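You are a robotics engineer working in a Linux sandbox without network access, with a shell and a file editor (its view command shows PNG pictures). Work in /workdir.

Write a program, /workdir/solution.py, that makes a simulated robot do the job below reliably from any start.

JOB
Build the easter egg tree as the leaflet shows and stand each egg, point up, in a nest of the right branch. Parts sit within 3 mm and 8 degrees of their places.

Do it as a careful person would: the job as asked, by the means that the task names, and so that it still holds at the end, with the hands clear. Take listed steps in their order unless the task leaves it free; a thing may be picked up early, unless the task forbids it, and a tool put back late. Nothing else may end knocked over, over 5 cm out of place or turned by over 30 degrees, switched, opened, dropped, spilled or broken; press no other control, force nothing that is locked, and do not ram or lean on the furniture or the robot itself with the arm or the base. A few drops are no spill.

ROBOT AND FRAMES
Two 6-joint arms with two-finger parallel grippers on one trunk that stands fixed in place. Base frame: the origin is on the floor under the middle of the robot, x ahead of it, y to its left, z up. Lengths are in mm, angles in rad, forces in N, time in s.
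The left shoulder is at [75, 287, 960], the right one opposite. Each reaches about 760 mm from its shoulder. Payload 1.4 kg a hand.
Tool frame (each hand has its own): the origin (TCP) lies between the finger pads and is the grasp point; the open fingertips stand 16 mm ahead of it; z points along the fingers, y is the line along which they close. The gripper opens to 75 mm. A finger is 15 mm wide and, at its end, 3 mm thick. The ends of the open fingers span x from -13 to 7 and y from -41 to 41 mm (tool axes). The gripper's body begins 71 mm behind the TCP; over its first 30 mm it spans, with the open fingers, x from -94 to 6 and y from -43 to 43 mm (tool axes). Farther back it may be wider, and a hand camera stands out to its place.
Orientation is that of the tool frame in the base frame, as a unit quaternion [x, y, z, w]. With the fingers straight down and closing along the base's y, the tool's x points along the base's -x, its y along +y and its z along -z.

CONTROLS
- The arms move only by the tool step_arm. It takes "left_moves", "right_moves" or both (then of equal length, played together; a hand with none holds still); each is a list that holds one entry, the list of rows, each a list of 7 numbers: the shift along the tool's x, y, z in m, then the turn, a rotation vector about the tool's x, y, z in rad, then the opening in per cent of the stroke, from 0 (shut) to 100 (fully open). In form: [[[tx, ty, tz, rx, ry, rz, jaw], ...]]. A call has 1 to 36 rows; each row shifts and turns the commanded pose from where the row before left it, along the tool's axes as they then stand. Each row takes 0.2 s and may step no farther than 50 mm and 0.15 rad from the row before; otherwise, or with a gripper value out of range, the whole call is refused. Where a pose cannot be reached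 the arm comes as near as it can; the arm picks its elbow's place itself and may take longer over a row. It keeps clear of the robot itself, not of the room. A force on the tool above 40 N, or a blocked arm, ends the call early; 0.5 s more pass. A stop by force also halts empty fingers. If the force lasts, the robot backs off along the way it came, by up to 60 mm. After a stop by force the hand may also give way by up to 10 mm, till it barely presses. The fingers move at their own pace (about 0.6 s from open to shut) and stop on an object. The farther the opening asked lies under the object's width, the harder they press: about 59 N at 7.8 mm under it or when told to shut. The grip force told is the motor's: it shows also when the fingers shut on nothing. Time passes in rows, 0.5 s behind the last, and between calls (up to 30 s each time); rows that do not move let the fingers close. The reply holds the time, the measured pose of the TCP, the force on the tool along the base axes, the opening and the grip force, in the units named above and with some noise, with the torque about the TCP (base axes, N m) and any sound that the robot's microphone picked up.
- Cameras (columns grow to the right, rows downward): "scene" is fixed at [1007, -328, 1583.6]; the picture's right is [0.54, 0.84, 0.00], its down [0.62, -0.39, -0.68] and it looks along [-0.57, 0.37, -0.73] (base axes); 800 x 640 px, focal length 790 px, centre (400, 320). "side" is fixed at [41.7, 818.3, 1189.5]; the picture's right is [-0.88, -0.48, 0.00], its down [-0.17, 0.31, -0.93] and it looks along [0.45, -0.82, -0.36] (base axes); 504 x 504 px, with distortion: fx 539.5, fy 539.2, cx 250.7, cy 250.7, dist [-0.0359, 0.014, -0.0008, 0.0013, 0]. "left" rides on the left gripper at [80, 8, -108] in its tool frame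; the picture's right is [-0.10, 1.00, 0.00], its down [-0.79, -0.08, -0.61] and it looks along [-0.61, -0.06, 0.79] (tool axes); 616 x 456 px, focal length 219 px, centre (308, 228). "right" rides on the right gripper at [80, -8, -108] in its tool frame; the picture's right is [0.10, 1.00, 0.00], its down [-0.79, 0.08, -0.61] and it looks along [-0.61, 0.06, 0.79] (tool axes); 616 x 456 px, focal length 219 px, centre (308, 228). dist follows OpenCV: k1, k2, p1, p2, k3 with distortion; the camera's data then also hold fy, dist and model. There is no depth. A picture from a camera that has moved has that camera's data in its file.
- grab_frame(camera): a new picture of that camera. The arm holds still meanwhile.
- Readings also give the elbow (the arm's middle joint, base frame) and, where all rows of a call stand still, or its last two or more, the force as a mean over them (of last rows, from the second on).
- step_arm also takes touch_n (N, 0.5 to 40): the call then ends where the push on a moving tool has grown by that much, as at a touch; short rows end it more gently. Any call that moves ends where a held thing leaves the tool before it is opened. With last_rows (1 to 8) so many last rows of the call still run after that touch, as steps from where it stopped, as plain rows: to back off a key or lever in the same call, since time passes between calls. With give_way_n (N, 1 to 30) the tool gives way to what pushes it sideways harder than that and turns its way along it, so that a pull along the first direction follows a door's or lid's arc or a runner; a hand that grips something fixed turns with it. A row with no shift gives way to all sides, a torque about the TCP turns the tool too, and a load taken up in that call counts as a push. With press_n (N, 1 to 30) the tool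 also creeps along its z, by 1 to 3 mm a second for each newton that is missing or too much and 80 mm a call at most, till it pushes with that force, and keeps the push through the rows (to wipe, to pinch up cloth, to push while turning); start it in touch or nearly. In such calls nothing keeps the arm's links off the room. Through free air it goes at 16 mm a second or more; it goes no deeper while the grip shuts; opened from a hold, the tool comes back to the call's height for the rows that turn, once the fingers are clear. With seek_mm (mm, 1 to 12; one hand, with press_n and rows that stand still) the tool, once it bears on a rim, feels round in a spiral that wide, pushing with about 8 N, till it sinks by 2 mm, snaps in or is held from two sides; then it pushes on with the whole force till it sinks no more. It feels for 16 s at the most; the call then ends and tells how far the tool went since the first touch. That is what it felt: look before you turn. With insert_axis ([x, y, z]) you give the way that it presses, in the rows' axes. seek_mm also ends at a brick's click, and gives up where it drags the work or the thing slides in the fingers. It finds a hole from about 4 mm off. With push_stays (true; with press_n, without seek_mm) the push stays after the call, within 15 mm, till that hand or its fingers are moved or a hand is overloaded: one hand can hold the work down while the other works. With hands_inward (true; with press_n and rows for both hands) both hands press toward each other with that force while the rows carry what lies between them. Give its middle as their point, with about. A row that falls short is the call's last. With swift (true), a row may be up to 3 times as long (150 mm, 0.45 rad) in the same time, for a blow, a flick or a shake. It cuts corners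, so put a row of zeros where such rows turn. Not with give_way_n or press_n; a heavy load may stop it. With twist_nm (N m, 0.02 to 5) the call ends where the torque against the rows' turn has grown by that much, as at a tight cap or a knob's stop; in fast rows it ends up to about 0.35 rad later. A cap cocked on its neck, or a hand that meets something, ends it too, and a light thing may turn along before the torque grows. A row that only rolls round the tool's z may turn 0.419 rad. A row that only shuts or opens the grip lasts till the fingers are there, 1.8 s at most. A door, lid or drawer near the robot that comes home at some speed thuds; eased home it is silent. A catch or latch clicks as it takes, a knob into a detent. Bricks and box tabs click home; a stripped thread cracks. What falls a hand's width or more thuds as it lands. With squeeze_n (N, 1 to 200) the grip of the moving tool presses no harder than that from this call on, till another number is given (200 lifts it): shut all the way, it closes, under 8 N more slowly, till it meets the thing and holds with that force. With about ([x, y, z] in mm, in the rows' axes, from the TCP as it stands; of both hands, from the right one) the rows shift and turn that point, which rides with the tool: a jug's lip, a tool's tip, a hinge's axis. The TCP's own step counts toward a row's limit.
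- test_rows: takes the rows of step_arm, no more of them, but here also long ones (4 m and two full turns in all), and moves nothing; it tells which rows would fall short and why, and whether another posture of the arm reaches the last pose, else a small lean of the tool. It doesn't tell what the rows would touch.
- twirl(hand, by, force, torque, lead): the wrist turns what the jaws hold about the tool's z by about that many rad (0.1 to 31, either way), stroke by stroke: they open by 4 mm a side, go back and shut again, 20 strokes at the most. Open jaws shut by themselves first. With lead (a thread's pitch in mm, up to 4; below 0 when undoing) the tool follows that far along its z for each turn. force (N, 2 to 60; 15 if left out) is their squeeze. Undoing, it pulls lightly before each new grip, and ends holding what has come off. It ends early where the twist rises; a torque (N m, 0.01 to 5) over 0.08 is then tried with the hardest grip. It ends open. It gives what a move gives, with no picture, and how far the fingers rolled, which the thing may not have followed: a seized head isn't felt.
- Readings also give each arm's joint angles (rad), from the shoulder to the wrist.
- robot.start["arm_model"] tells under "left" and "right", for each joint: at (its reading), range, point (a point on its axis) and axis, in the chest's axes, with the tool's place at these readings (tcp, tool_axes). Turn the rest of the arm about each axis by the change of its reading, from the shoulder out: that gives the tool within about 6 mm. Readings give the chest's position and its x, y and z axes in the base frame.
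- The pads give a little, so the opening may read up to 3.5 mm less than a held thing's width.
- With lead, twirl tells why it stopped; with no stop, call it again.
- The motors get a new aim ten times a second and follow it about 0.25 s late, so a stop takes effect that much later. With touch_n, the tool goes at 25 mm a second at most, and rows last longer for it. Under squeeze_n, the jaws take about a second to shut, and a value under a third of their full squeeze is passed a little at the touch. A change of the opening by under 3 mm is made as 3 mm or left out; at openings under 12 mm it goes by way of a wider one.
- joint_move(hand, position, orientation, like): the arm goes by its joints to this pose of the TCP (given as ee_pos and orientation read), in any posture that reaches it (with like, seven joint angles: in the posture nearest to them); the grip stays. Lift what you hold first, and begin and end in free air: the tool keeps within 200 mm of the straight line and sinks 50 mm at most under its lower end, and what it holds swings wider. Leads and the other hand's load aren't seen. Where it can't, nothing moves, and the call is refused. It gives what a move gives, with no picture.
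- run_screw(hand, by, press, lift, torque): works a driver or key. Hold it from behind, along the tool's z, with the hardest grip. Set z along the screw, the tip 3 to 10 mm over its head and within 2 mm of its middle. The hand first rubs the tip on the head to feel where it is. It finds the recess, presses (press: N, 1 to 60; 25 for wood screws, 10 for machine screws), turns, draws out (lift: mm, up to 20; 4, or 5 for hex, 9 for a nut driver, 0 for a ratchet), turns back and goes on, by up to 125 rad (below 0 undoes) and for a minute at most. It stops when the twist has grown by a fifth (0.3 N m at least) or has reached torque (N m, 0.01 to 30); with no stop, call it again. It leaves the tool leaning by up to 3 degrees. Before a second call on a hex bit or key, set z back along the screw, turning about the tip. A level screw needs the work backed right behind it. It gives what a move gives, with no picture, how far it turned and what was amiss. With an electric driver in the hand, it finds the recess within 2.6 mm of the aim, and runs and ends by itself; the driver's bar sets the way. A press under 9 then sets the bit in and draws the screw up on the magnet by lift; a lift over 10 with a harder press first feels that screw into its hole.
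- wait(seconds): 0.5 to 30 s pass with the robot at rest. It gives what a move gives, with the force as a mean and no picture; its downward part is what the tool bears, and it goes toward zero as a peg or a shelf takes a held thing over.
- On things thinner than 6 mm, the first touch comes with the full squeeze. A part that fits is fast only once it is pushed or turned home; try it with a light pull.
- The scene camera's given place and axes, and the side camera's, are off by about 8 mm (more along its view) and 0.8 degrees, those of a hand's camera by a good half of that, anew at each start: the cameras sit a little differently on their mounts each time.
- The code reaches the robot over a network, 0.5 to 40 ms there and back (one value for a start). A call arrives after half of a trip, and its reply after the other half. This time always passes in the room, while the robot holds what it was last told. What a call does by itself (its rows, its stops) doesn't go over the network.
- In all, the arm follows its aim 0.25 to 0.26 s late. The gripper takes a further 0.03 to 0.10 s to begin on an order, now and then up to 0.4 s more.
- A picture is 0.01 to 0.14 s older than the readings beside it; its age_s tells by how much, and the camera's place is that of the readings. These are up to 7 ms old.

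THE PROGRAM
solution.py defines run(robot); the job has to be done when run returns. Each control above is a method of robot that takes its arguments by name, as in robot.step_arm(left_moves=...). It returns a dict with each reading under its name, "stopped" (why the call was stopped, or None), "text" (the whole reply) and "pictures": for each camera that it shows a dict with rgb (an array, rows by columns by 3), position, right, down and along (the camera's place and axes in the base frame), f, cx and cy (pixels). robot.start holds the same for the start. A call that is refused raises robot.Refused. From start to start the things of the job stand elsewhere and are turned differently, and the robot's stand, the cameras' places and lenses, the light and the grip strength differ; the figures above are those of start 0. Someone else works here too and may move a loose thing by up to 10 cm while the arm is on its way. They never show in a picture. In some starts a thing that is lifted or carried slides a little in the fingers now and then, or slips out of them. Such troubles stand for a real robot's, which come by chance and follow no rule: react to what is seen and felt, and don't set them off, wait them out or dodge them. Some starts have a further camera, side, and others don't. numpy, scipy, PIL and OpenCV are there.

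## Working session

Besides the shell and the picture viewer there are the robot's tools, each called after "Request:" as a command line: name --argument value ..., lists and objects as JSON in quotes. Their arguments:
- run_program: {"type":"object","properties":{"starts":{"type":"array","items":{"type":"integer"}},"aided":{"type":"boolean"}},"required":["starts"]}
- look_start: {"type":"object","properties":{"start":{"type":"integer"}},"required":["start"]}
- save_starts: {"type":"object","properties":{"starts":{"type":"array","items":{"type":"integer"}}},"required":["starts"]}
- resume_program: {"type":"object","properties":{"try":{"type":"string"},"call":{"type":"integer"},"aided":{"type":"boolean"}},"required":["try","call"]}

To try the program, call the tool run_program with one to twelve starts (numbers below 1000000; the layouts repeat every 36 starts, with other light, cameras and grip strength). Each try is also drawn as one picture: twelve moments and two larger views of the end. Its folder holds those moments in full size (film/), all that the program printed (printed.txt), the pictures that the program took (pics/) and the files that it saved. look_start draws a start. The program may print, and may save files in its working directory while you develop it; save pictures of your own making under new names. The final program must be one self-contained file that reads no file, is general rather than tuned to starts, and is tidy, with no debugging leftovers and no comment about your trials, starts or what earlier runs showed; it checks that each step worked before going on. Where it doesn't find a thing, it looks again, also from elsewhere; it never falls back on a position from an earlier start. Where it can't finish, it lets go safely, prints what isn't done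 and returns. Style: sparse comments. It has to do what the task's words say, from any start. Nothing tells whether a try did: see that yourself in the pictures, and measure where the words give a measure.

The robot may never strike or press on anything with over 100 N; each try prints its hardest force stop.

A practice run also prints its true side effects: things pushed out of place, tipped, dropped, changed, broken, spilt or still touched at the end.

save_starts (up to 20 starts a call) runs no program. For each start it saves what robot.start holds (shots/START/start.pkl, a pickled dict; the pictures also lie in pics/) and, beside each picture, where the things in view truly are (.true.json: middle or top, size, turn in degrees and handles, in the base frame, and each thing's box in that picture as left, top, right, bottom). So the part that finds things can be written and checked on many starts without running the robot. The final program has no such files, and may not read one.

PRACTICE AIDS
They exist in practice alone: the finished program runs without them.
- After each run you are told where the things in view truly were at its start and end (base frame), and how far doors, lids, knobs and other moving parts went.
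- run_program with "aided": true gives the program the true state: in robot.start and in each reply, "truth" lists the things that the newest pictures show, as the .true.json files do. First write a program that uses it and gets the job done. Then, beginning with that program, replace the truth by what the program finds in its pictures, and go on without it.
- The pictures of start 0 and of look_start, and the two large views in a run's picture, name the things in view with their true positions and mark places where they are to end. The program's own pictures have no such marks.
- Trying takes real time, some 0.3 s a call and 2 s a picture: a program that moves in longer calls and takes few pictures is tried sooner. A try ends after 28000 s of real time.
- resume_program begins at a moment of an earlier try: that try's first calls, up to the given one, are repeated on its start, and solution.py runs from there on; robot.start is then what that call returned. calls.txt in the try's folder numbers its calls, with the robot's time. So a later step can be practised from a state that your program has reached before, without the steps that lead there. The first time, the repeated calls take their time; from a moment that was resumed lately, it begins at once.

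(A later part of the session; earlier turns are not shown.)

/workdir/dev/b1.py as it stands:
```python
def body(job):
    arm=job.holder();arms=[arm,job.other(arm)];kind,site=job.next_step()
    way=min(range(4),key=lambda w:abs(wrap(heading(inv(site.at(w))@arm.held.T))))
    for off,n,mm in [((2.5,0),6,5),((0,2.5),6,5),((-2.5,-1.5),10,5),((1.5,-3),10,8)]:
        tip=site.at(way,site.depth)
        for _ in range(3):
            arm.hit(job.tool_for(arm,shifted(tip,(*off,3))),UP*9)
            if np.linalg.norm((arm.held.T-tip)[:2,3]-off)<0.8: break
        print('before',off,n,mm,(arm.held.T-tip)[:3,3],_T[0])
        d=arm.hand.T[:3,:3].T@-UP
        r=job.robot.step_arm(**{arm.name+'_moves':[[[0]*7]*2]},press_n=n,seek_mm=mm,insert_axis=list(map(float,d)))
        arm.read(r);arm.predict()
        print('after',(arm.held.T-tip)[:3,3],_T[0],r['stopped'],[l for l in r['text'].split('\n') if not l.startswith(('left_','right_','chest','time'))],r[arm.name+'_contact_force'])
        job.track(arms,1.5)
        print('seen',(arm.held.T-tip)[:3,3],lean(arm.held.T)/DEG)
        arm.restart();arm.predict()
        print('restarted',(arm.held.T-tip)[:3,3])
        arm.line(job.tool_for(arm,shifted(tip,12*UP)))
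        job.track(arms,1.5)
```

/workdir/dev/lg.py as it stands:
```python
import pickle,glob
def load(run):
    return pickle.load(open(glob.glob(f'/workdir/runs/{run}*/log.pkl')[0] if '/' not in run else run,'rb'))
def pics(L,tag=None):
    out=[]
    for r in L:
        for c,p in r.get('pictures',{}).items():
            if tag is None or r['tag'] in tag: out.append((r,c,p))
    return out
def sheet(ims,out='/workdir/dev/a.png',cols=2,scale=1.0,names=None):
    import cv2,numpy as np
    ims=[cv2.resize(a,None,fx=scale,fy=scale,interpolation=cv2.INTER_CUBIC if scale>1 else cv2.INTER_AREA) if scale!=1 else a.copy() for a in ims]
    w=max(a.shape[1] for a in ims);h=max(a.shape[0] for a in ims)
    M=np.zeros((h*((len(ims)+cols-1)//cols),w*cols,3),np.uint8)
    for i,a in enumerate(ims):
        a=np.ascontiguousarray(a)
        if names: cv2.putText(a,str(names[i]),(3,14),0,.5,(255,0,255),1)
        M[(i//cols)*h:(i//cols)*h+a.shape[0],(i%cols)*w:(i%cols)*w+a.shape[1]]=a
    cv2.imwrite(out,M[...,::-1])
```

```bash
cd /workdir; sed -n 380,702p src/f_job.py; cat dev/hooks.py
```

```text
        def via(best, stands, enough, onward):
            for i, stand in enumerate(stands):
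                if best.cost < enough + 12 * i / len(stands):
                    break
                first = move(part.T, under, stand)
                if first.cost + 3 < best.cost and not (stand.near(part) and np.trace(stand.offset(part)) > 3.8):
                    first.cost += 3 + onward(first.end, stand.supports)
                    best = min(best, first, key=lambda option: option.cost)
            return best

        under, halfway, lying = part.chain()[1:3], (part.T[:3, 3] + site.base.T[:3, 3]) / 2, lean(part.T) > 0.8
        stands = self.stands(part, False, halfway)
        nests = [nest for nest in self.nests(REACH, self.parts) if not np.allclose(nest.at(), site.at())] * (part.kind in EGGS)
        best = via(move(part.T, under, site), nests + stands, 7, lambda T, on: min(move(T, on, site).cost, 12 if lying else np.inf))
        if lying and best.cost > 24:
            best = via(best, self.stands(part, True, halfway), 24, lambda T, on: 15 + min(move(T, on, goal).cost for goal in stands[:40:5]))
        return best

    # Handling

    def confirm(self, arm, part, least):
        """Look at a part that is about to be taken: someone may have moved it."""
        share = self.look([arm])[part]
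        if self.views and part.kind in EGGS and not part.parent and (share < 0.75 or lean(part.T) > 0.1):
            share = self.check_egg(part)
        if share < least and not part.parent:
            self.forget(part)
        self.review()
        if part not in self.parts:
            raise Mishap(f'the {part.kind} is not where it was')

    def pick(self, part, move, site, least):
        arm, grasp, start = move.arm, move.grasp, part.T
        planned, lying, arm.jaw = start @ grasp.T, lean(start) > 0.8, opening_for(grasp)
        self.travel(arm, shifted(planned, UP * HOVER))
        part.loosen((3, 3, 0, 0, 0, 0 if part.kind in EGGS and not lying else 5))
        for attempt in range(5):
            self.confirm(arm, part, least - 0.15 * bool(attempt))
            if part.kind == 'trunk piece' and not attempt:
                fit_spin(self.views, self.things, part)
            if site.holds(part):
                raise Mishap(f'the {part.kind} is in its place after all')
            grasp = min((other for family in grasps(part.kind, part.T, move.site.ways) for other in family),
                        key=lambda other: np.linalg.norm((part.T @ other.T - planned)[:3] * (1, 1, 1, 0.005)))
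            goal = part.T @ grasp.T
            change, off = twist(inv(planned) @ goal), (goal - arm.hand.T)[:3, 3]
            if np.linalg.norm(change[3:]) > 30 * DEG or not np.isfinite(self.easiest_way(arm, part, move.site, grasp.T, grasp.width)[0]):
                raise Mishap(f'the {part.kind} is turned otherwise than it seemed')
            if abs(off @ arm.hand.T[:3, 1]) < 2 and abs(off[2]) < 1.8 and np.linalg.norm(off) < 3:
                break
            if attempt:
                arm.hit(goal, UP * 8)
            else:
                arm.line(goal)
        arm.shut(20 if part.kind in EGGS else 40)
        if not -4.5 < arm.opening - grasp.width < 3:
            arm.open(opening_for(grasp))
            self.forget(part)
            raise Mishap(f'no hold on the {part.kind}')
        if part.kind in EGGS and not lying and not part.parent:
            place = apply(inv(self.board.T), start[:3, 3]) * (1, 1, 0)
            self.rings = [ring for ring in self.rings if np.linalg.norm(ring - place) > 20] + [place]
        # The pads bring the part to the middle between them.
        tool, point = arm.hand.T, apply(part.T, grasp.point)
        part.put(shifted(part.T, -tool[:3, 1] * apply(inv(tool), point)[1]), (1, 1, 0.4, 1.5, 1.5, 3 * (part.kind not in EGGS) + 0.1))
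        arm.held = part
        self.look([arm])
        part.put(part.T, (0.3, 0.3, 0.3, 1, 1, 2), arm.eye)
        arm.line(shifted(arm.hand.T, UP * HOVER))

    def tool_for(self, arm, T):
        return T @ inv(arm.held.T) @ arm.hand.T

    def track(self, arms, slide):
        """Look, allowing for the held part having slid by about `slide` mm, and try wider if it does not fit."""
        arm, part = arms[0], arms[0].held
        hold = part.local
        part.loosen(np.array([1, 1, 1.5, 1.7, 1.7, 1.7]) * slide)
        share = self.look(arms)[part]
        if self.views and part.kind in EGGS and (slide > 1 or share < 0.8):
            share = fit_tilt(self.views, self.things, part, part.T).share
        if self.views and share < (0.45 if part.kind == 'bird' else 0.6):
            fit_widely(self.views, self.things, part, arm.hand.T[:3, :3], (5, 0.5, 6, 2, 12, 2))
        if slide <= 1 and np.linalg.norm(twist(inv(hold) @ part.local)[3:]) > 14 * DEG:
            raise Mishap(f'the {part.kind} has turned in the fingers')

    def entry_miss(self, arm, tip):
        """How far beside the tip the shoulder alone would bring the held part's socket; its height; the shoulder's way."""
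        mouth = arm.held.T[:3, 3]
        arc = np.cross(arm.before[:3, :3] @ turn(2, arm.q[0])[:, 1], mouth - apply(arm.foot, links(arm.q)[0]))
        height = mouth[2] - tip[2, 3]
        return abs((mouth - arc * height / arc[2] - tip[:3, 3]) @ tip[:3, :2]).max(), height, arc / arc[2], -arc[2]

    def enter(self, arms, site, way):
        """Line the held part's socket up with the peg and lower it over the tip, trying round about if it stands on it."""
        arm = arms[0]
        arm.line(self.tool_for(arm, site.at(way, site.depth + 10)))
        self.track(arms, 0.3)
        for offset in [(0, 0), (0, 0), (0.9, 0.9), (-0.9, -0.9), (0.9, -0.9), (-0.9, 0.9), (2, 0), (-2, 0), (0, 2), (0, -2)]:
            def tip():
                return site.at(way, site.depth) @ pose((*offset, 0))

            for attempt in range(14):
                arm.hit(self.tool_for(arm, shifted(tip(), 3.5 * self.entry_miss(arm, tip())[2])), UP * 9)
                if self.entry_miss(arm, tip())[0] < 0.7 + 0.04 * attempt or attempt % 5 == 4:
                    self.track(arms, 0.2)
                    if self.entry_miss(arm, tip())[0] < 0.55 + 0.04 * attempt:
                        break
            miss, height, _, lever = self.entry_miss(arm, tip())
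            if miss < 2.5:
                arm.dip((height + 5) / lever)
                for _ in range(2):
                    if self.entry_miss(arm, tip())[1] > -3:
                        arm.line(self.tool_for(arm, shifted(tip(), -7 * UP)), 5)
                if self.entry_miss(arm, tip())[1] < -3:
                    self.track(arms, 1)
                    if self.entry_miss(arm, tip())[1] < -2:
                        return
            arm.line(self.tool_for(arm, shifted(tip(), 10 * UP)))
            self.track(arms, 1)
            for thing in (arm.held, self.tree[-1]):
                if thing.kind in PEGS and self.views:
                    fit_spin(self.views, self.things, thing)
        raise Mishap(f'the {arm.held.kind} does not go on to the peg')

    def lower(self, arms, site, way):
        """Take the held part down its peg or to the board."""
        arm = arms[0]
        for extra in (0.5, -0.5, -2):
            arm.line(self.tool_for(arm, site.level(way, extra)), 8)
            self.track(arms, 0.7)
            if (arm.held.T - site.at(way))[2, 3] < 2:
                return

    def nestle(self, arms, site, way):
        """Bring the held egg to the middle of the nest's floor, pressing a raised nest down until its branch is level."""
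        arm, egg = arms[0], arms[0].held

        def aim(goal, tries):
            for _ in range(tries):
                arm.hit(self.tool_for(arm, goal), UP * 8)
                if (abs(egg.T - goal)[:3, 3] < (1, 1, 1.8)).all():
                    break

        arm.line(self.tool_for(arm, site.at(way, site.depth)))
        self.track(arms, 0.3)
        aim(site.at(way, 5), 3)
        for attempt in range(8):
            raised = (site.at(way) - site.level(way))[2, 3]
            goal = site.level(way) if raised > 2 else shifted(site.at(way), UP * max(-9 - raised, 0))
            aim(goal, 3)
            if np.linalg.norm((egg.T - goal)[:3, 3]) > 12:
                break
            self.track(arms, 0.5)
            off = (egg.T - site.at(way))[:3, 3]
            if np.linalg.norm(off[:2]) < 1.3 + 0.2 * attempt and off[2] < 1.5 + 0.2 * attempt:
                return
        raise Mishap(f'the {egg.kind} does not go down into the nest')

    def easiest_way(self, arm, part, site, hold, width):
        rate = self.rater(part, site.supports)
        return min((rate(arm, site.at(way) @ hold, round(width + SLACK), site.lift, -2), way) for way in range(site.ways))

    def way_into(self, arm, site):
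        cost, way = self.easiest_way(arm, arm.held, site, inv(arm.held.T) @ arm.hand.T, arm.opening)
        return way if np.isfinite(cost) else None

    def bring(self, arm, site):
        """Carry the held part to above the site, with the other arm's camera looking across. Returns the turn and the arms."""
        other, arms = self.other(arm), [arm]
        for _ in range(3):
            way = self.way_into(arm, site)
            if way is None:
                raise Mishap(f'the {arm.held.kind} is held awkwardly')
            tool = self.tool_for(arm, site.at(way))
            self.travel(arm, shifted(tool, UP * site.lift))
            if site.base is not self.board and len(arms) == 1:
                target = site.at(way, site.depth)[:3, 3]
                across, below = unit((target - arm.eye.T[:3, 3]) * (1, 1, 0)), arm.balls(arm.joints(tool, 0, np.inf), self.load(arm))
                arms += [other] * self.watch(other, target, lambda ray: np.linalg.norm(np.cross(ray, across)), below)
            self.track(arms, 1.5)
            if arm.held.kind == 'trunk piece' and self.views:
                fit_spin(self.views, self.things, arm.held)
            self.search()
            if any(site.near(part) for part in self.parts if part.kind in EGGS and part is not arm.held):
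                raise Mishap('an egg is in the way')
            slid = twist(inv(tool) @ self.tool_for(arm, site.at(way)))
            if np.linalg.norm(slid[:3]) < 8 and np.linalg.norm(slid[3:]) < 8 * DEG:
                break
        return way, arms

    def put(self, arm, site):
        """Seat the held part in the site, let go and see how it sits."""
        part, (way, arms) = arm.held, self.bring(arm, site)
        try:
            if site.base.kind in PEGS:
                self.enter(arms, site, way)
            (self.nestle if site.depth and part.kind in EGGS else self.lower)(arms, site, way)
        except Mishap:
            arm.line(shifted(arm.hand.T, UP * site.lift))
            raise
        arm.open(arm.opening + SLACK)
        goal, held, arm.held = site.at(way), part.T, None
        free = bool(site.depth) or lean(goal) > 0.8
        part.put(pose(np.r_[held[:2, 3], goal[2, 3]], (held if part.kind in EGGS else goal)[:3, :3]),
                 (1, 1, 1, 2, 2, 3) if free else (2, 2, 0.1, 0.1, 0.1, 5), site.supports[-1] if site.supports else None)
        arm.line(shifted(arm.hand.T, UP * site.lift))
        share = self.look(arms)[part]
        if self.views and free and not (part.kind in EGGS and part.parent):
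            if part.kind in EGGS:
                self.check_egg(part)
            elif share < 0.5:
                self.seen[part] = self.seen[part][0], fit_widely(self.views, self.things, part, np.eye(3), (4, 4, 8, 8, 8, 5)).share
        self.review()

    def set_down(self, arm):
        """Put the held part on the board: upright if the hold allows it, else as it comes."""
        here = arm.held.T[:3, 3]
        for stand in self.stands(arm.held, False, here) + self.stands(arm.held, True, here):
            if self.way_into(arm, stand) is not None:
                return self.put(arm, stand)
        raise Mishap(f'there is no place to put the {arm.held.kind} down')

    def advance(self, kind, site, attempt):
        """Make one move toward having a part of this kind in the site."""
        arm = self.holder()
        if arm:
            self.track([arm], 1.5)
            return self.put(arm, site) if attempt % 2 and self.way_into(arm, site) is not None else self.set_down(arm)
        if kind == 'bird' and attempt == 0:
            for bird in self.loose(kind):
                self.forget(bird)
        self.seek([] if self.loose(kind) else [kind])
        parts = [part for part in self.loose(kind) if site.near(part)] or self.loose(kind)
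        if not parts:
            raise Mishap(f'the {kind} is not to be found')
        if site.holds(parts[0], 1 + 0.1 * attempt):
            return
        # What is near the foot goes first: the branches will hang over it.
        for part in sorted(parts, key=lambda part: np.linalg.norm((part.T - self.tree[0].T)[:2, 3])):
            move = self.plan(part, site)
            if np.isfinite(move.cost):
                break
        else:
            self.forget(part)
            raise Mishap(f'no hold takes the {kind} to its place')
        self.pick(part, move, site, (0.4 if kind == 'bird' else 0.55) - 0.03 * attempt)
        self.put(move.arm, move.site)

    def fill(self, kind, site):
        for attempt in range(12):
            try:
                self.advance(kind, site, attempt)
            except Mishap as trouble:
                print(trouble)
            arm = self.holder()
            if arm and arm.opening < 8:
                self.forget(arm.held)
            for part in self.loose(kind):
                if not self.holder() and site.holds(part, 1 + 0.1 * attempt):
                    site.seat(part)
                    self.tree.append(part)
                    self.sites[part] = site
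                    return
        raise Mishap(f'the {kind} is not in its place')

    def next_step(self):
        """The kind of part that the leaflet asks for next and its site, or no kind when all are there."""
        under = self.tree[:2] + self.stack
        if len(self.stack) < len(STACK):
            kind, owner = STACK[len(self.stack)], [part for part in under if part.kind in PEGS][-1]
            seat = PEGS[owner.kind][0] + BAR_TOP * (under[-1] is not owner)
            square = heading(inv(owner.T) @ self.board.T)
            yaw = square - wrap(square, np.pi / 2) + np.clip(wrap(square, np.pi / 2), -2.5 * DEG, 2.5 * DEG)
            yaw += np.pi / 2 * (kind in ('long branch', 'short branch'))
            return kind, Site(owner, upright(UP * seat, yaw), PEGS[owner.kind][1] - seat, SYMMETRY[kind], under[-2:])
        for kind, branch in EGGS.items():
            # The nest that is harder to reach goes first, while the other can still serve for a change of hold.
            supply = np.mean([egg.T[:3, 3] for egg in self.parts if egg.kind == kind] or [UP], 0) * (0, 1, 1)
            for site in sorted(self.nests([branch], self.tree), key=lambda site: -np.linalg.norm(site.at()[:3, 3] - supply)):
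                return kind, site
        return None, None

    def inspect(self):
        """Look the tree over from both sides; an egg or the bird that does not sit right counts as loose again."""
        arms = [arm for arm in self.arms if self.watch(arm, self.tree[0].T[:3, 3] + UP * 130, lambda ray: abs(ray[1]))]
        eggs = [part for part in self.tree if part.kind in EGGS]
        self.look(arms)
        for egg in eggs:
            if self.views and self.seen[egg][0] > 25:
                self.check_egg(egg)
        self.review()

    def build(self):
        self.survey()
        self.seek(PARTS)
        if not self.tree:
            raise Mishap('the foot is not to be found')
        for _ in range(24):
            if not self.next_step()[0]:
                self.inspect()
            if not self.next_step()[0]:
                return
            self.fill(*self.next_step())
        raise Mishap('not all parts stay in their places')

    def withdraw(self):
        for arm in self.arms:
            try:
                if arm.held:
                    self.set_down(arm)
                arm.follow(self.way(arm, arm.park))
            except Mishap as trouble:
                print(trouble)


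def run(robot):
    job = Job(robot)
    try:
        job.build()
    except Mishap as trouble:
        print(f'Not done: {trouble}. Not on the tree:', ', '.join((Counter(PARTS) - Counter(part.kind for part in job.tree)).elements()))
    job.withdraw()


# ---------------- dev hooks
import pickle as _pk, time as _tm, traceback as _tb
_LOG = open('log.txt', 'w'); _SN = []; _J = [None]; _N = [0, 0]
np.set_printoptions(precision=1, suppress=True, linewidth=220)
def dbg(*a):
    print('[%d %.0fs]' % (_N[0], _T[0]), *a, file=_LOG, flush=True)
_T = [0.0]; _TRUTH = [None]; _TR = {}; _CAP = 1150
class _Rob:
    def __init__(s, r): s.r = r; s.start = r.start; s.Refused = r.Refused
    def __getattr__(s, n):
        f = getattr(s.r, n)
        def g(**k):
            _N[0] += 1
            out = f(**k)
            _T[0] = out.get('time', _T[0])
            if n == 'grab_frame': _N[1] += 1; _TRUTH[0] = out.get('truth'); _TR[_N[1]] = out.get('truth')
            if _T[0] > _CAP: raise TimeoutError('cap')
            if out.get('stopped') or 'sound' in out.get('text', '').lower(): dbg('REPLY', n, out.get('stopped'), [l for l in out['text'].split('\n') if 'sound' in l.lower()])
            return out
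        return g
def _state(job):
    bodies = [job.board] + job.parts + [a.hand for a in job.arms] + [a.eye for a in job.arms]
    return dict(bodies=[(getattr(b, 'kind', 'eye'), b.local.copy(), b.cov.copy(), bodies.index(b.parent) if b.parent in bodies else None) for b in bodies],
                tree=[bodies.index(p) for p in job.tree], sites={bodies.index(p): (bodies.index(x.base), x.local, x.depth, x.ways, x.place) for p, x in job.sites.items() if p in bodies and x.base in bodies}, rings=list(job.rings), overseer=job.overseer.T, call=_N[0], pic=_N[1],
                arms=[{k: (v.copy() if hasattr(v, 'copy') else v) for k, v in vars(a).items() if k not in ('robot', 'eye', 'hand', 'held')} | dict(held=bodies.index(a.held) if a.held in bodies else None, reply={k: v for k, v in a.reply.items() if k not in ('pictures', 'arm_model', 'truth')}) for a in job.arms])
def _wrap(cls, name, after=None, before=None):
    f = getattr(cls, name)
    def g(s, *a, **k):
        t = _tm.process_time(); b = before(s, *a, **k) if before else None
        out = f(s, *a, **k)
        if after: after(s, out, b, _tm.process_time() - t, *a, **k)
        return out
    setattr(cls, name, g)
def _pp(T): return '%s lean %.1f hd %.1f' % (T[:3, 3], lean(T) / DEG, heading(T) / DEG)
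def _short(k): return ''.join(w[0] for w in k.split()) if ' ' in k else k[:2]
_MER = []
_wrap(View, 'locate', lambda s, o, b, t, *a: _MER.append(o))
_ft = fit_tipping
def fit_tipping(views, things, thing):
    T = thing.T; _ft(views, things, thing); dbg('  tipping', thing.kind, twist(inv(T) @ thing.T)[3:] / DEG)
_fs = fit_spin
def fit_spin(views, things, thing):
    T = thing.T; _fs(views, things, thing); dbg('  spin', thing.kind, 'by %.1f' % (twist(inv(T) @ thing.T)[5] / DEG), 'hd %.1f' % (heading(thing.T) / DEG))
_fw = fit_widely
def fit_widely(views, things, thing, *a):
    T = thing.T; s = _fw(views, things, thing, *a); d = twist(inv(T) @ thing.T)
    dbg('  wide', thing.kind, 'share %.2f' % s.share, d[:3], d[3:] / DEG); return s
_fl = fit_tilt
def fit_tilt(views, things, egg, usual):
    t = _tm.process_time(); s = _fl(views, things, egg, usual); d = inv(usual) @ egg.T
    dbg('  tilt', egg.kind, 'share %.2f q %.2f' % (s.share, s.quality), _pp(d), '%.1fs' % (_tm.process_time() - t)); return s
def _look_b(s, arms):
    _MER.clear(); _SN.append(dict(before=_state(s), arms=[a.name for a in arms])); return [a.eye.T for a in arms], [a.held.local if a.held else None for a in arms]
def _look_a(s, seen, b, t, arms):
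    _SN[-1]['after'] = _state(s)
    d = [twist(inv(e) @ a.eye.T) for e, a in zip(b[0], arms)]
    hd = ['held %s %s' % (twist(inv(h) @ a.held.local)[:3], twist(inv(h) @ a.held.local)[3:] / DEG) for h, a in zip(b[1], arms) if h is not None and a.held]
    seen = s.seen
    dbg('look#%d' % (len(_SN) - 1), *['%s %.1fmm %.1fdeg m%.2f' % (a.name[0], np.linalg.norm(x[:3]), np.linalg.norm(x[3:]) / DEG, m) for a, x, m in zip(arms, d, _MER)], *hd,
        ' '.join('%s:%d/%.0f' % (_short(k.kind), v[0], v[1] * 100) for k, v in seen.items() if v[0] > 15 and (v[1] < 0.6 or k.parent in [a.eye for a in arms] and k.kind != 'hand')), '%.1fs' % t)
_wrap(Job, 'look', _look_a, _look_b)
def _search_a(s, out, b, t, *a):
    dbg('search %.1fs' % t, 'missing', s.missing(), '; '.join('%s %s' % (_short(p.kind), _pp(inv(s.board.T) @ p.T)) for p in s.parts if p not in b))
_wrap(Job, 'search', _search_a, lambda s, *a: list(s.parts))
_wrap(Job, 'survey', lambda s, *a: (dbg('board', _pp(s.board.T), 'hands', [twist(a.mount @ a.hand.local)[:3] for a in s.arms]), _SN.append(dict(after=_state(s), arms=['left', 'right']))))
def _plan_a(s, m, b, t, part, site):
    dbg('plan %.1fs' % t, part.kind, _pp(part.T), 'cost %.1f' % m.cost, *([m.arm.name, 'to', m.site.base.kind, m.end[:3, 3], 'tilt %.0f rough %d' % (np.arcsin(m.grasp.T[2, 0]) / DEG, m.grasp.rough)] if np.isfinite(m.cost) else []))
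_wrap(Job, 'plan', _plan_a)
_wrap(Job, 'entry_miss', lambda s, o, b, t, arm, tip: dbg('  miss %.2f h %.1f' % o[:2], np.round((arm.held.T[:3, 3] - o[2] * o[1] - tip[:3, 3])[:2], 2).tolist()) if _tb.extract_stack()[-3].line.startswith(('if self.entry',)) else None)
def _force(a): return np.array(a.reply[a.name + '_contact_force'])
_wrap(Arm, 'line', lambda s, o, b, t, T, *a, **k: dbg('  line', s.name[0], 'err', (s.hand.T - T)[:3, 3], 'F', _force(s)))
_wrap(Arm, 'hit', lambda s, o, b, t, T, *a, **k: dbg('  hit', s.name[0], 'err', (s.hand.T - T)[:3, 3]))
_wrap(Arm, 'dip', lambda s, o, b, t, *a: dbg('  dip', s.name[0], 'moved', (s.hand.T - b)[:3, 3], 'F', _force(s)), lambda s, *a: s.hand.T)
_wrap(Arm, 'shut', lambda s, o, b, t, *a: dbg('  grip', s.name[0], a, s.opening, s.reply[s.name + '_gripper_force']))
_wrap(Arm, 'open', lambda s, o, b, t, *a: dbg('  open', s.name[0], a, s.opening))
_wrap(Job, 'watch', lambda s, o, b, t, arm, target, *a, **k: dbg('watch %.1fs' % t, arm.name, o, 'eye-target', arm.eye.T[:3, 3] - target))
_wrap(Job, 'travel', lambda s, o, b, t, arm, T, *a, **k: dbg('travel %.1fs' % t, arm.name, 'err', (arm.tool(arm.q) - T)[:3, 3]))
_wrap(Job, 'overlook', lambda s, *a: dbg('OVERLOOK'))
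_wrap(Job, 'forget', None, lambda s, p: dbg('FORGET', p.kind, _pp(p.T)))
_wrap(Job, 'put', lambda s, o, b, t, arm, site: dbg('PUT', b.kind, 'on', site.base.kind, _pp(inv(site.at()) @ b.T), 'holds', site.holds(b), '| tree leans', np.array([lean(p.T) / DEG for p in s.tree[2:]])), lambda s, arm, site: arm.held)
_wrap(Job, '__init__', lambda s, *a: _J.__setitem__(0, s))
_wrap(Job, 'inspect', lambda s, *a: dbg('INSPECT', '; '.join('%s %s' % (_short(p.kind), _pp(x.offset(p))) for p, x in s.sites.items() if p in s.parts)))
_print = print
def print(*a, **k):
    if 'file' not in k: dbg('>>', *a)
    _print(*a, **k)
_run = run
def run(robot):
    try:
        _run(_Rob(robot))
    except Exception:
        dbg(_tb.format_exc()); _print('CRASH', _tb.format_exc()[-300:])
    finally:
        if _J[0]: _SN.append(dict(after=_state(_J[0]), arms=[]))
        _pk.dump(_SN, open('snaps.pkl', 'wb')); _pk.dump(_TR, open('truth.pkl', 'wb'))
```

```bash
cd /workdir; ls runs/013_start99 | head; ls runs/013_start99/pics | wc -l; cat dev/v2.py; cat dev/sh.py; cat dev/u1.py; cat dev/x1.py
```

```text
calls.txt
film
film.png
log.txt
pics
printed.txt
snaps.pkl
solution.py
truth.pkl
508
import pickle,json,sys,time,glob,os
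for _f in ('a_geom','b_shapes','c_vision','d_arm','e_plan','f_job'): exec(compile(open(f'/workdir/src/{_f}.py').read(),_f,'exec'))
sys.path.insert(0,'/workdir/dev')
from lg import sheet
np.set_printoptions(precision=2,suppress=True,linewidth=200)
def rundir(r): return glob.glob(f'/workdir/runs/{r}')[0]
def picture(run,call,cam):
    f=sorted((x for x in glob.glob(f'{rundir(run)}/pics/*.png') if '/000_' not in x),key=lambda x:int(os.path.basename(x).split('_')[0]))[call-1][:-4];assert cam in f[-6:],f;p=json.load(open(f+'.json'));p['rgb']=cv2.imread(f+'.png')[...,::-1].copy();return p
class Replay:
    class Refused(Exception): pass
    def __init__(s,run,call): s.run,s.call=run,call
    def grab_frame(s,camera):
        s.call+=1;return {'pictures':{camera:picture(s.run,s.call,camera)}}
_snaps={}
def snaps(run):
    if run not in _snaps: _snaps[run]=pickle.load(open(rundir(run)+'/snaps.pkl','rb'))
    return _snaps[run]
def restore(run,k,which='after'):
    sn=snaps(run)[k];st=sn[which];job=Job.__new__(Job);B=[]
    for kind,local,cov,par in st['bodies']:
        b=Body(local) if kind=='eye' else Thing(kind,local,np.ones(6));b.local,b.cov=local.copy(),cov.copy();B.append(b)
    for b,x in zip(B,st['bodies']): b.parent=B[x[3]] if x[3] is not None else None
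    job.board,job.parts,job.tree,job.rings=B[0],B[1:-4],[B[i] for i in st['tree']],list(st['rings']);job.arms=[];job.furnish();job.views=[];job.leads=[];job.sites={B[i]:Site(B[x[0]],x[1],x[2],x[3],[]) for i,x in st.get("sites",{}).items()}
    for i,x in st.get('sites',{}).items():
        if len(x)>4: job.sites[B[i]].place=x[4];job.sites[B[i]].supports=[B[i].parent]
    job.overseer=Body(st.get('overseer',np.eye(4)));job.seen={}
    for b,c in zip(B,st.get('checked',[])): b.checked=c
    for k_,v in st.get('job',{}).items(): setattr(job,k_,v)
    job.robot=Replay(run,sn['before']['pic'] if 'before' in sn else st['pic']-2)
    for i,d in enumerate(st['arms']):
        a=Arm.__new__(Arm);vars(a).update({k:(v.copy() if hasattr(v,'copy') else v) for k,v in d.items()});a.hand,a.eye=B[-4+i],B[-2+i];a.held=B[d['held']] if d['held'] is not None else None;a.hand.solids=hand_shape(a.opening);a.robot=job.robot;job.arms.append(a)
    return job,[a for n in sn['arms'] for a in job.arms if a.name==n]
def overlay(view,things,centre=None,half=60,size=500,draw=True,gamma=1):
    H,W=view.raw.shape[:2]
    if centre is None: s=size/W*1.0;o=np.zeros(2);wh=(size,int(H*s))
    else: s=size/2/half;o=view.project(np.array(centre,float))-half;wh=(size,size)
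    a=cv2.warpAffine(view.raw,np.array([[s,0,-o[0]*s],[0,s,-o[1]*s]]),wh,flags=cv2.INTER_CUBIC if s>1 else cv2.INTER_AREA)
    if gamma!=1: a=np.uint8(255*(a/255.)**gamma)
    if draw:
        m=view.outline(things,things)
        for p in (m.u-o)*s: cv2.circle(a,tuple(map(int,np.round(p*8))),10 if s>2 else 5,(255,0,255) if s<=2 else (0,255,255),-1,cv2.LINE_AA,3)
    return a
def views_of(job,arms):
    out=[]
    for a in arms:
        p=job.robot.grab_frame(a.name)['pictures'][a.name];v=View(p,a.eye);v.raw=p['rgb'];out.append(v)
    return out
# python3 dev/sh.py RUN WHAT HALF k k k...   overlays round the held part / a kind / whole (-)
exec(open('/workdir/dev/v2.py').read())
run,what,half=sys.argv[1],sys.argv[2],int(sys.argv[3]);ims=[]
if '_' not in run: run=sorted(glob.glob(f'/workdir/runs/*_start{run}'))[-1].split('/')[-1]
for k in map(int,sys.argv[4:]):
    job,arms=restore(run,k);h=job.holder()
    if what=='-': c=None
    elif what=='held': c=middle(h.held) if h else arms[0].hand.T[:3,3]
    elif what=='top': c=middle(job.tree[-1])+UP*20
    elif what=='tool': c=arms[0].hand.T[:3,3]
    else: c=np.array(what.split(','),float)
    for v in views_of(job,arms):
        a=overlay(v,job.things,c,half,int(os.environ.get('S',400)),draw=not os.environ.get('RAW'));cv2.putText(a,str(k),(4,16),0,.6,(255,255,255),2);ims.append(a)
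n=int(os.environ.get('N',4))
while len(ims)%n and len(ims)>n: ims.append(ims[0]*0)
cv2.imwrite('/workdir/dev/a.png',np.vstack([np.hstack(ims[i:i+n]) for i in range(0,len(ims),n)])[...,::-1])
# estimates against truth: held part relative to top of stack
import sys,pickle
exec(open('/workdir/dev/clean.py').read())
np.set_printoptions(precision=1,suppress=True,linewidth=200)
def kind_of(n): return n.replace(' easter','').replace('pale work ','').replace('egg tree ','').replace('wooden ','')
def worlds(st):
    B=st['bodies']
    def T(i): return B[i][1] if B[i][3] is None else T(B[i][3])@B[i][1]
    return [T(i) for i in range(len(B))]
def bbc(kind,T):
    P=np.concatenate([s.points for s in SHAPES[kind] if s.span!=UNSEEN]);return apply(T,(P.min(0)+P.max(0))/2)
def true_of(tr,kind,c):
    o=[o for o in tr if kind_of(o['name'])==kind]
    return min(o,key=lambda o:np.linalg.norm(o['centre']-c)) if o else None
def load(run): return pickle.load(open(f'/workdir/runs/{run}/snaps.pkl','rb')),pickle.load(open(f'/workdir/runs/{run}/truth.pkl','rb'))
if __name__=='__main__':
    SN,TR=load(sys.argv[1]);a,b=map(int,sys.argv[2:4])
    for k in range(a,min(b,len(SN))):
        st=SN[k]['after'];W=worlds(st);B=st['bodies'];tr=(TR.get(st['pic']) or [])+(TR.get(st['pic']-1) or [] if len(SN[k]['arms'])==2 else [])
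        h=next((x['held'] for x in st['arms'] if x['held'] is not None),None)
        if h is None or not st['tree']: continue
        top=[i for i in st['tree'] if B[i][0] in ('foot','trunk piece')][-1]
        ch,ct=bbc(B[h][0],W[h]),bbc(B[top][0],W[top]);th,tt=true_of(tr,B[h][0],ch),true_of(tr,B[top][0],ct)
        if not th or not tt: continue
        print(k,B[h][0][:6],'est rel',ch-ct,'true rel',np.array(th['centre'])-tt['centre'],'| base err',ct-tt['centre'],'| yaw est %.1f %.1f true %.0f %.0f'%(heading(W[h])/DEG,heading(W[top])/DEG,th['yaw'],tt['yaw']),'lean %.1f %.1f true %s %s'%(lean(W[h])/DEG,lean(W[top])/DEG,th['tilt'],tt['tilt']))
# per insertion: dips, time, estimate errors at the look before each dip
exec(open('/workdir/dev/u1.py').read().split("if __name__")[0])
import re,glob
for r in sorted(glob.glob('/workdir/runs/%s_*'%sys.argv[1])):
    run=r.split('/')[-1];SN,TR=load(run);k=None;cur=[];t0=0;out=[]
    for l in open(r+'/log.txt'):
        m=re.match(r'\[(\d+) (\d+)s\] +(\S+)',l)
        if not m: continue
        t=int(m[2])
        if m[3].startswith('look#'): k=int(m[3][5:])
        if m[3]=='grip': t0=t;cur=[]
        if m[3]=='dip':
            st=SN[k]['after'];W=worlds(st);B=st['bodies'];tr=(TR.get(st['pic']) or [])+(TR.get(st['pic']-1) or [])
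            h=next(x['held'] for x in st['arms'] if x['held'] is not None);top=[i for i in st['tree'] if B[i][0] in ('peg','trunk piece')][-1]
            kt='foot' if B[top][0]=='peg' else B[top][0]
            ch,ct=bbc(B[h][0],W[h]),(apply(W[top],UP*21) if kt=='foot' else bbc(kt,W[top]));th,tt=true_of(tr,B[h][0],ch),true_of(tr,kt,ct)
            if not th or not tt: cur.append('?');continue
            e=(ch-ct)-(np.array(th['centre'])-tt['centre'])
            cur.append('(%.1f %.1f %.1f y%d t%d)'%(*e,wrap((th['yaw']-tt['yaw'])*DEG,np.pi/2)/DEG,th['tilt']))
        if m[3]=='PUT' and cur or 'not go on' in l:
            out.append('  %s %ds n%d %s'%(l.split()[3][:5] if m[3]=='PUT' else 'FAIL',t-t0,len(cur),' '.join(cur[:3]+cur[3:][-1:])));cur=[];t0=t
    print(run[-7:],'; '.join(o.split('(')[0].strip() for o in out))
    for o in out:
        if ' n1 ' not in o: print('     ',o)
```

```bash
cd /workdir; export OMP_NUM_THREADS=1; python3 dev/x1.py 013 2>&1 | cut -c1-200; grep -n -m1 "grip" runs/013_start99/log.txt; awk '/grip/{f=1} f' runs/013_start99/log.txt | head -90 | cut -c1-190
```

```text
start72 trunk 28s n1; long 41s n1; trunk 40s n1; middl 53s n1; trunk 42s n1; short 51s n1; bird 35s n1
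start73 trunk 29s n1; long 36s n1; trunk 36s n1; middl 53s n1; trunk 46s n1; short 55s n1; bird 41s n1
start74 trunk 27s n1; long 39s n1; trunk 40s n1; middl 44s n1; trunk 45s n1; short 34s n1; bird 37s n1
start76 trunk 73s n2; long 50s n1; trunk 72s n1; middl 68s n1; trunk 38s n1
        trunk 73s n2 (2.3 4.1 -0.5 y1 t2) (2.9 5.0 0.0 y1 t1)
start79 trunk 74s n1; trunk 144s n5; long 41s n1; trunk 58s n2; middl 61s n1
        trunk 144s n5 (-0.8 -0.6 1.5 y-5 t3) (0.8 -0.1 1.1 y-3 t1) (0.9 0.5 0.3 y-8 t1) (2.0 1.2 -0.7 y0 t1)
        trunk 58s n2 (-0.6 -0.1 0.7 y8 t0) (0.0 -0.8 -0.1 y4 t1)
start81 trunk 29s n1; long 40s n1; trunk 101s n4; middl 41s n1; trunk 56s n1; short 61s n1; bird 40s n1
        trunk 101s n4 (-1.5 -1.6 0.6 y-2 t0) (-0.6 -0.8 0.3 y3 t1) (-0.5 -0.7 0.4 y-2 t0) (-1.3 -0.6 0.7 y-1 t0)
start83 trunk 147s n8; long 106s n1; FAIL 290s n10
        trunk 147s n8 (0.3 0.2 0.8 y4 t4) (0.1 0.0 2.5 y0 t1) (-0.6 -0.8 1.6 y4 t0) (0.5 -0.5 3.1 y1 t1)
        FAIL 290s n10 (-0.7 3.2 7.1 y27 t174) (-0.7 3.7 5.5 y-2 t171) (-3.3 3.7 6.8 y31 t170) (2.4 -4.7 11.6 y-16 t170)
start86 trunk 68s n2; long 257s n5
        trunk 68s n2 (1.2 1.4 -1.1 y-4 t5) (1.8 1.2 -2.0 y-6 t4)
        long 257s n5 (1.6 0.8 0.4 y0 t1) (3.2 2.5 3.9 y28 t0) (3.0 4.0 7.6 y28 t1) (5.3 1.5 11.6 y23 t1)
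start87 trunk 32s n1; long 44s n1; trunk 35s n1; middl 28s n1; trunk 35s n1; short 41s n1; bird 32s n1
start89 trunk 35s n1; long 32s n1; trunk 27s n1; middl 45s n1; trunk 41s n1; short 45s n1; bird 48s n1
start92 trunk 32s n1; long 33s n1; trunk 27s n1; middl 35s n1; trunk 39s n1; short 46s n1; bird 34s n1
start99 FAIL 260s n10; FAIL 377s n5
        FAIL 260s n10 (0.1 0.8 -0.2 y0 t1) (-0.3 1.0 1.4 y29 t1) (-0.4 0.7 0.7 y-9 t0) (-2.0 -1.8 3.5 y24 t0)
        FAIL 377s n5 (-1.2 -1.8 1.8 y33 t0) (-1.7 -1.5 2.9 y22 t1) (-1.8 -1.8 3.9 y29 t0) (-3.1 -2.6 7.0 y25 t1)
31:[19 65s]   grip l (40,) 26.9 36.7
[19 65s]   grip l (40,) 26.9 36.7
[20 65s] look#8 l 0.2mm 0.0deg m0.64 held [ 0.3 -0.2  0. ] [-0.4 -0.8 -0.8] re:20/50 0.3s
[21 67s]   line l err [-3.   1.5 -1.5] F [-1.   0.  -3.5]
[22 71s] travel 0.2s left err [-1.9  0.   1.2]
[23 76s] watch 0.7s right True eye-target [ 128.3 -200.7   74.3]
[25 76s] look#9 l 1.9mm 0.1deg m0.71 r 9.3mm 0.3deg m0.41 held [ 0.1  0.1 -0.7] [0.  0.1 0.2] tp:218/89 re:92/48 1.2s
[25 76s]   spin trunk piece by 1.4 hd 0.9
[25 76s] search 0.0s missing [] 
[26 79s]   line l err [0.1 1.2 0.1] F [-6.2  0.7 -0.1]
[28 79s] look#10 l 0.5mm 0.3deg m0.72 r 0.2mm 0.0deg m0.40 held [-0.  -0.   0.3] [ 0.1 -0.1 -0.3] tp:219/86 re:94/45 1.4s
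[29 82s]   hit l err [-0.1 -0.   0.3]
[29 82s]   miss 0.20 h 3.8 [-0.2, 0.19]
[31 82s] look#11 l 0.1mm 0.1deg m0.76 r 0.1mm 0.0deg m0.41 held [0. 0. 0.] [ 0.  -0.  -0.1] tp:228/86 re:95/54 0.7s
[31 82s]   miss 0.53 h 3.8 [-0.53, 0.3]
[32 84s]   dip l moved [-2.5 -0.2 -4.9] F [-4.3  0.9  2.8]
[32 84s]   miss 1.10 h -1.0 [-1.11, -0.28]
[33 86s]   line l err [0.5 0.  4.5] F [ 2.5 -0.3  4.6]
[33 86s]   miss 1.52 h -2.5 [1.52, -0.25]
[34 87s]   line l err [ 0.7 -0.1  4.6] F [3.5 0.3 5.9]
[34 87s]   miss 1.79 h -2.4 [1.79, -0.5]
[35 88s]   line l err [-0.7  1.2 -3.3] F [ 0.2  0.6 -3.2]
[37 88s] look#12 l 0.7mm 0.2deg m0.78 r 0.1mm 0.0deg m0.39 held [-0.1  0.   0.7] [ 0.2 -0.2 -0.5] tp:229/83 re:98/47 1.4s
[37 88s]   spin trunk piece by 0.9 hd 0.1
[37 88s]   spin peg by 29.8 hd 29.4
[38 93s]   hit l err [-2.2  0.4 -2.8]
[38 93s]   miss 0.62 h 0.7 [-0.83, 0.24]
[40 93s] look#13 l 0.6mm 0.3deg m0.85 r 0.1mm 0.0deg m0.40 held [0. 0. 0.] [0.1 0.1 0.1] mb:42/57 tp:232/85 pe:18/22 re:52/29 1.4s
[40 93s]   miss 1.29 h 0.9 [-1.74, 0.47]
[41 96s]   hit l err [-1.5  0.7 -1.1]
[41 96s]   miss 1.01 h 2.4 [-0.91, 0.64]
[42 98s]   hit l err [-0.8  0.2 -0.7]
[42 98s]   miss 0.48 h 2.8 [-0.64, 0.16]
[44 98s] look#14 l 0.6mm 0.2deg m0.83 r 0.1mm 0.0deg m0.39 held [-0.  0.  0.] [0.1 0.  0. ] tp:238/82 pe:19/26 re:52/37 1.5s
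[44 98s]   miss 0.56 h 2.4 [-0.61, 0.3]
[45 101s]   dip l moved [-0.7 -0.4 -2. ] F [-3.7  1.5  4.3]
[45 101s]   miss 0.60 h 0.5 [-0.57, -0.22]
[46 103s]   line l err [ 0.1 -1.   7.4] F [1.5 0.9 7.7]
[46 103s]   miss 0.96 h 0.4 [-0.29, -1.27]
[47 104s]   line l err [ 0.2 -0.9  7.5] F [1.2 0.7 7.9]
[47 104s]   miss 0.90 h 0.6 [-0.18, -1.14]
[48 105s]   line l err [3.5 1.8 1.4] F [ 0.4  0.7 -2.6]
[50 105s] look#15 l 0.6mm 0.1deg m0.82 r 0.1mm 0.0deg m0.39 held [ 0.   0.1 -0. ] [ 0.3 -0.2 -0.2] mb:36/56 re:80/57 tp:233/88 pe:40/32 re:57/35 1.6s
[50 105s]   spin trunk piece by -0.1 hd 29.1
[50 105s]   spin peg by -39.0 hd -9.9
[51 110s]   hit l err [ 1.1  0.4 -0.4]
[51 110s]   miss 1.20 h 3.1 [1.31, 0.57]
[52 112s]   hit l err [-2.6 -0.6 -2. ]
[52 112s]   miss 1.61 h 1.5 [-1.78, -0.85]
[53 114s]   hit l err [-3.  -0.  -2.3]
[53 114s]   miss 1.74 h 1.2 [-1.81, -0.24]
[54 116s]   hit l err [-3.   0.5 -1.6]
[54 116s]   miss 2.47 h 2.0 [-2.43, 0.42]
[55 118s]   hit l err [-1.3  0.  -1.9]
[55 118s]   miss 0.53 h 1.6 [-0.56, -0.11]
[57 118s] look#16 l 1.0mm 0.1deg m0.75 r 0.1mm 0.0deg m0.36 held [ 0. -0. -0.] [ 0.1 -0.1 -0.1] tp:230/84 re:99/45 1.8s
[57 118s]   miss 0.73 h 0.5 [-0.26, -0.69]
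[58 122s]   hit l err [-2.3  1.2 -2.3]
[58 122s]   miss 1.53 h 1.2 [-1.38, 0.96]
[59 124s]   hit l err [-0.6 -0.3 -0.9]
[59 124s]   miss 0.49 h 2.6 [-0.32, -0.44]
[61 124s] look#17 l 0.7mm 0.2deg m0.79 r 0.1mm 0.0deg m0.36 held [ 0.  0. -0.] [ 0.  -0.1 -0. ] tp:230/84 re:96/44 1.6s
[61 124s]   miss 0.24 h 2.7 [0.18, 0.21]
[62 127s]   dip l moved [-2.4 -0.6 -3.5] F [-4.8  0.6  4.2]
[62 127s]   miss 0.88 h -0.7 [-1.01, -0.69]
[63 128s]   line l err [-0.8  0.1  5.6] F [ 6.9 -0.5  1.5]
[63 128s]   miss 0.29 h -1.3 [-0.33, -0.2]
[64 130s]   line l err [-0.3  0.4  6.1] F [4.4 0.2 7.2]
[64 130s]   miss 0.20 h -0.9 [0.01, 0.2]
[65 131s]   line l err [ 0.8  1.1 -2. ] F [ 1.1  0.6 -3. ]
[67 131s] look#18 l 0.9mm 0.3deg m0.76 r 0.0mm 0.0deg m0.36 held [ 0. -0. -0.] [ 0.2 -0.5  0.7] tp:235/87 re:96/51 1.5s
[67 131s]   spin trunk piece by 2.6 hd -6.6
[67 131s]   spin peg by 35.0 hd 25.2
[68 136s]   hit l err [ 0.9  1.4 -2.5]
[68 136s]   miss 2.36 h 1.0 [2.02, 1.25]
[69 138s]   hit l err [ 1.2  0.1 -0.7]
[69 138s]   miss 1.42 h 2.8 [1.53, 0.08]
[70 140s]   hit l err [-0.1  0.7  0.9]
[70 140s]   miss 0.89 h 4.4 [-0.43, 0.78]
[71 142s]   hit l err [-0.6  0.9 -0.1]
[71 142s]   miss 1.11 h 3.4 [-0.61, 0.94]
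[72 144s]   hit l err [-0.3  1.3 -1.9]
[72 144s]   miss 0.93 h 1.6 [0.48, 1.18]
[74 144s] look#19 l 0.2mm 0.1deg m0.82 r 0.0mm 0.0deg m0.33 held [0.  0.  0.3] [-0.1  0.2 -1.4] mb:36/36 lb:187/57 tp:238/79 pe:18/56 re:67/34 1.6s
[74 144s]   miss 1.35 h 1.7 [0.06, 1.51]
[75 147s]   hit l err [ 0.7  1.8 -0.6]
[75 147s]   miss 1.63 h 2.9 [0.97, 1.79]
[76 149s]   hit l err [ 0.8  1.2 -1.2]
[76 149s]   miss 1.73 h 2.3 [1.37, 1.15]
[77 151s]   hit l err [0.4 0.6 0.3]
[77 151s]   miss 0.57 h 3.8 [0.35, 0.6]
```

```bash
cd /workdir; grep -l "seek_mm" -r dev src* runs/*/solution.py 2>/dev/null | head; ls runs | head -40; ls dev | tr '\n' ' '
```

```text
dev/b1.py
dev/res.py
runs/007_start0/solution.py
runs/010_start27/solution.py
003_start0
004_start13
004_start2
004_start27
004_start4
005_start0
005_start1
005_start3
005_start6
006_start0
007_start0
008_start0
009_start0
009_start13
009_start15
009_start20
009_start27
009_start3
009_start6
009_start8
010_start27
011_start36
011_start37
011_start38
011_start40
011_start43
011_start45
011_start49
011_start50
011_start51
011_start53
011_start63
011_start66
013_start72
013_start73
013_start74
013_start76
013_start79
013_start81
013_start83
a.png a.txt b.png b.txt b1.py b_shapes_param.py base0.py base1.py cal.py clean.py col.npy d1.py d2.py d3.py d4.py d5.py dry.py dry.txt dryall.sh ed.py expA.py fk.py hooks.py kin.py leaf.png lg.py list.py m_scene0.png m_scene1.png m_scene2.png mkres.py mont.py px.pkl res.py s1.py s2.py s3.py s4.py s5.py sh.py t1.py t10.py t10.txt t11.py t12.py t13.py t14.py t15.py t16.py t16a.txt t17.py t18.py t19.py t2.py t20.py t21.py t22.py t23.py t24.py t25.py t3.py t30.py t31.py t32.py t33.py t34.py t4.py t40.py t41.py t42.py t43.py t5.py t6.py t7.py t7.txt t8.py t9.py u1.py u2.py u3.py u4.py u5.py u6.py v0.py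 v1.py v2.py w1.py w2.py w3.py w4.py w5.py w6.py w7.py w8.py w9.py x1.py 
```

```bash
cd /workdir; grep -n -B12 -A12 "seek_mm" dev/b1.py | cut -c1-220 | head -70; echo ------; grep -n -B25 -A12 "seek_mm" dev/res.py | cut -c1-220 | head -80; cat runs/007_start0/printed.txt | cut -c1-250 | tail -30; echo -----; cat runs/010_start27/printed.txt | cut -c1-300 | tail -30
```

```text
1-def body(job):
2-    arm=job.holder();arms=[arm,job.other(arm)];kind,site=job.next_step()
3-    way=min(range(4),key=lambda w:abs(wrap(heading(inv(site.at(w))@arm.held.T))))
4-    for off,n,mm in [((2.5,0),6,5),((0,2.5),6,5),((-2.5,-1.5),10,5),((1.5,-3),10,8)]:
5-        tip=site.at(way,site.depth)
6-        for _ in range(3):
7-            arm.hit(job.tool_for(arm,shifted(tip,(*off,3))),UP*9)
8-            if np.linalg.norm((arm.held.T-tip)[:2,3]-off)<0.8: break
9-        print('before',off,n,mm,(arm.held.T-tip)[:3,3],_T[0])
10-        d=arm.hand.T[:3,:3].T@-UP
11:        r=job.robot.step_arm(**{arm.name+'_moves':[[[0]*7]*2]},press_n=n,seek_mm=mm,insert_axis=list(map(float,d)))
12-        arm.read(r);arm.predict()
13-        print('after',(arm.held.T-tip)[:3,3],_T[0],r['stopped'],[l for l in r['text'].split('\n') if not l.startswith(('left_','right_','chest','time'))],r[arm.name+'_contact_force'])
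14-        job.track(arms,1.5)
15-        print('seen',(arm.held.T-tip)[:3,3],lean(arm.held.T)/DEG)
16-        arm.restart();arm.predict()
17-        print('restarted',(arm.held.T-tip)[:3,3])
18-        arm.line(job.tool_for(arm,shifted(tip,12*UP)))
19-        job.track(arms,1.5)
------
1-
2-import base64 as _b64
3-_ST = _pk.loads(_b64.b64decode(b'gASVcXYAAAAAAAB9lCiMBmJvZGllc5RdlCgojAVib2FyZJSMFm51bXB5Ll9jb3JlLm11bHRpYXJyYXmUjAxfcmVjb25zdHJ1Y3SUk5SMBW51bXB5lIwHbmRhcnJheZSTlEsAhZRDAWKUh5RSlChLAUsESwSGlGgHjAVkdHlwZZSTlIwCZjiUiYiHl
4-def _restore(robot):
5-    st=_ST;job=Job.__new__(Job);B=[]
6-    for kind,local,cov,par in st['bodies']:
7-        b=Body(local) if kind=='eye' else Thing(kind,local,np.ones(6));b.local,b.cov=local.copy(),cov.copy();B.append(b)
8-    for b,x in zip(B,st['bodies']): b.parent=B[x[3]] if x[3] is not None else None
9-    job.board,job.parts,job.tree,job.rings=B[0],B[1:-4],[B[i] for i in st['tree']],list(st['rings']);job.arms=[];job.table,job.leaflet,job.platform,job.layer=surroundings(job.board);job.leads=[];job.sites={B[i]:Site(B[
10-    for k_,v in st.get('job',{}).items(): setattr(job,k_,v)
11-    job.robot=robot;job.views=[]
12-    for i,d in enumerate(st['arms']):
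13-        a=Arm.__new__(Arm);vars(a).update(d);a.hand,a.eye=B[-4+i],B[-2+i];a.held=B[d['held']] if d['held'] is not None else None;a.hand.solids=hand_shape(a.opening);a.robot=robot;a.reply=robot.start;job.arms.append(a)
14-    _J[0]=job;_N[0]=st['call'];return job
15-def body(job):
16-    arm=job.holder();arms=[arm,job.other(arm)];kind,site=job.next_step()
17-    way=min(range(4),key=lambda w:abs(wrap(heading(inv(site.at(w))@arm.held.T))))
18-    for off,n,mm in [((2.5,0),6,5),((0,2.5),6,5),((-2.5,-1.5),10,5),((1.5,-3),10,8)]:
19-        tip=site.at(way,site.depth)
20-        for _ in range(3):
21-            arm.hit(job.tool_for(arm,shifted(tip,(*off,3))),UP*9)
22-            if np.linalg.norm((arm.held.T-tip)[:2,3]-off)<0.8: break
23-        print('before',off,n,mm,(arm.held.T-tip)[:3,3],_T[0])
24-        d=arm.hand.T[:3,:3].T@-UP
25:        r=job.robot.step_arm(**{arm.name+'_moves':[[[0]*7]*2]},press_n=n,seek_mm=mm,insert_axis=list(map(float,d)))
26-        arm.read(r);arm.predict()
27-        print('after',(arm.held.T-tip)[:3,3],_T[0],r['stopped'],[l for l in r['text'].split('\n') if not l.startswith(('left_','right_','chest','time'))],r[arm.name+'_contact_force'])
28-        job.track(arms,1.5)
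29-        print('seen',(arm.held.T-tip)[:3,3],lean(arm.held.T)/DEG)
30-        arm.restart();arm.predict()
31-        print('restarted',(arm.held.T-tip)[:3,3])
32-        arm.line(job.tool_for(arm,shifted(tip,12*UP)))
33-        job.track(arms,1.5)
34-
35-def _run(robot): body(_restore(robot))
down8 [ 0.9  0.7 -7.4] [0.6, 1.2, 2.0] None 84.5 ["right joints allow a turn about the tool's z of"] 
down8 [  0.6   1.1 -14.4] [0.1, 1.4, 2.6] None 85.9 ["right joints allow a turn about the tool's z of"] 
-----
before (2.5, 0) 6 5 [ 3.2 -0.3  3.8] 61.8
after [ 5.3 -0.6 -1.4] 80.1 None ["left joints allow a turn about the tool's z of: [2.967, -1.222]", 'the left tool went since the first touch: [-1.8, -1.2, -1.9]'] [-1.8, -2.3, 6.7]
seen [ 5.4 -1.3  0.3] 3.4511690769438297
restarted [ 5.3 -2.9  1.5]
before (0, 2.5) 6 5 [0.4 2.7 2. ] 88.2
after [ -0.7  -1.6 -11.3] 97.3 stopped in row 2 (left hand): it sank and bears again, or is held from two sides; the commanded pose is now the measured one ["left joints allow a turn about the tool's z of: [1.92, -1.047]", 'the left tool went since the first touch: [-2.3, -2.8, -12.6]', 'stopped in 
seen [ -0.2  -0.4 -12. ] 3.765657878340471
restarted [ -0.2  -0.2 -11.7]
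before (-2.5, -1.5) 10 5 [-2.8 -1.2  2.3] 105.5
after [-1.5 -0.2 -6. ] 120.3 stopped in row 2 (left hand): it sank and bears again, or is held from two sides; the commanded pose is now the measured one ["left joints allow a turn about the tool's z of: [2.967, -1.222]", 'the left tool went since the first touch: [-0.3, 4.0, -8.2]', 'stopped in row
seen [ 0.2  0.2 -6. ] 7.800541618983368
restarted [ 0.  -0.3 -5.6]
before (1.5, -3) 10 8 [ 2.5 -2.3  3.6] 130.5
after [ 3.7 -3.1 -1.3] 149.0 None ["left joints allow a turn about the tool's z of: [2.967, -1.222]", 'the left tool went since the first touch: [0.7, 1.7, -1.8]'] [9.4, 5.4, 13.1]
seen [ 4.8 -2.7  0.3] 2.7654386803831845
restarted [ 4.4 -3.5  2.7]
CRASH  arm.line(job.tool_for(arm,shifted(tip,12*UP)))
    ~~~~~~~~^^^^^^^^^^^^^^^^^^^^^^^^^^^^^^^^^^^^^^
  File "solution.py", line 1542, in g
    out = f(s, *a, **k)
  File "solution.py", line 782, in line
    raise Mishap(f'the {self.name} arm cannot reach')
<run_path>.Mishap: the left arm cannot reach
```

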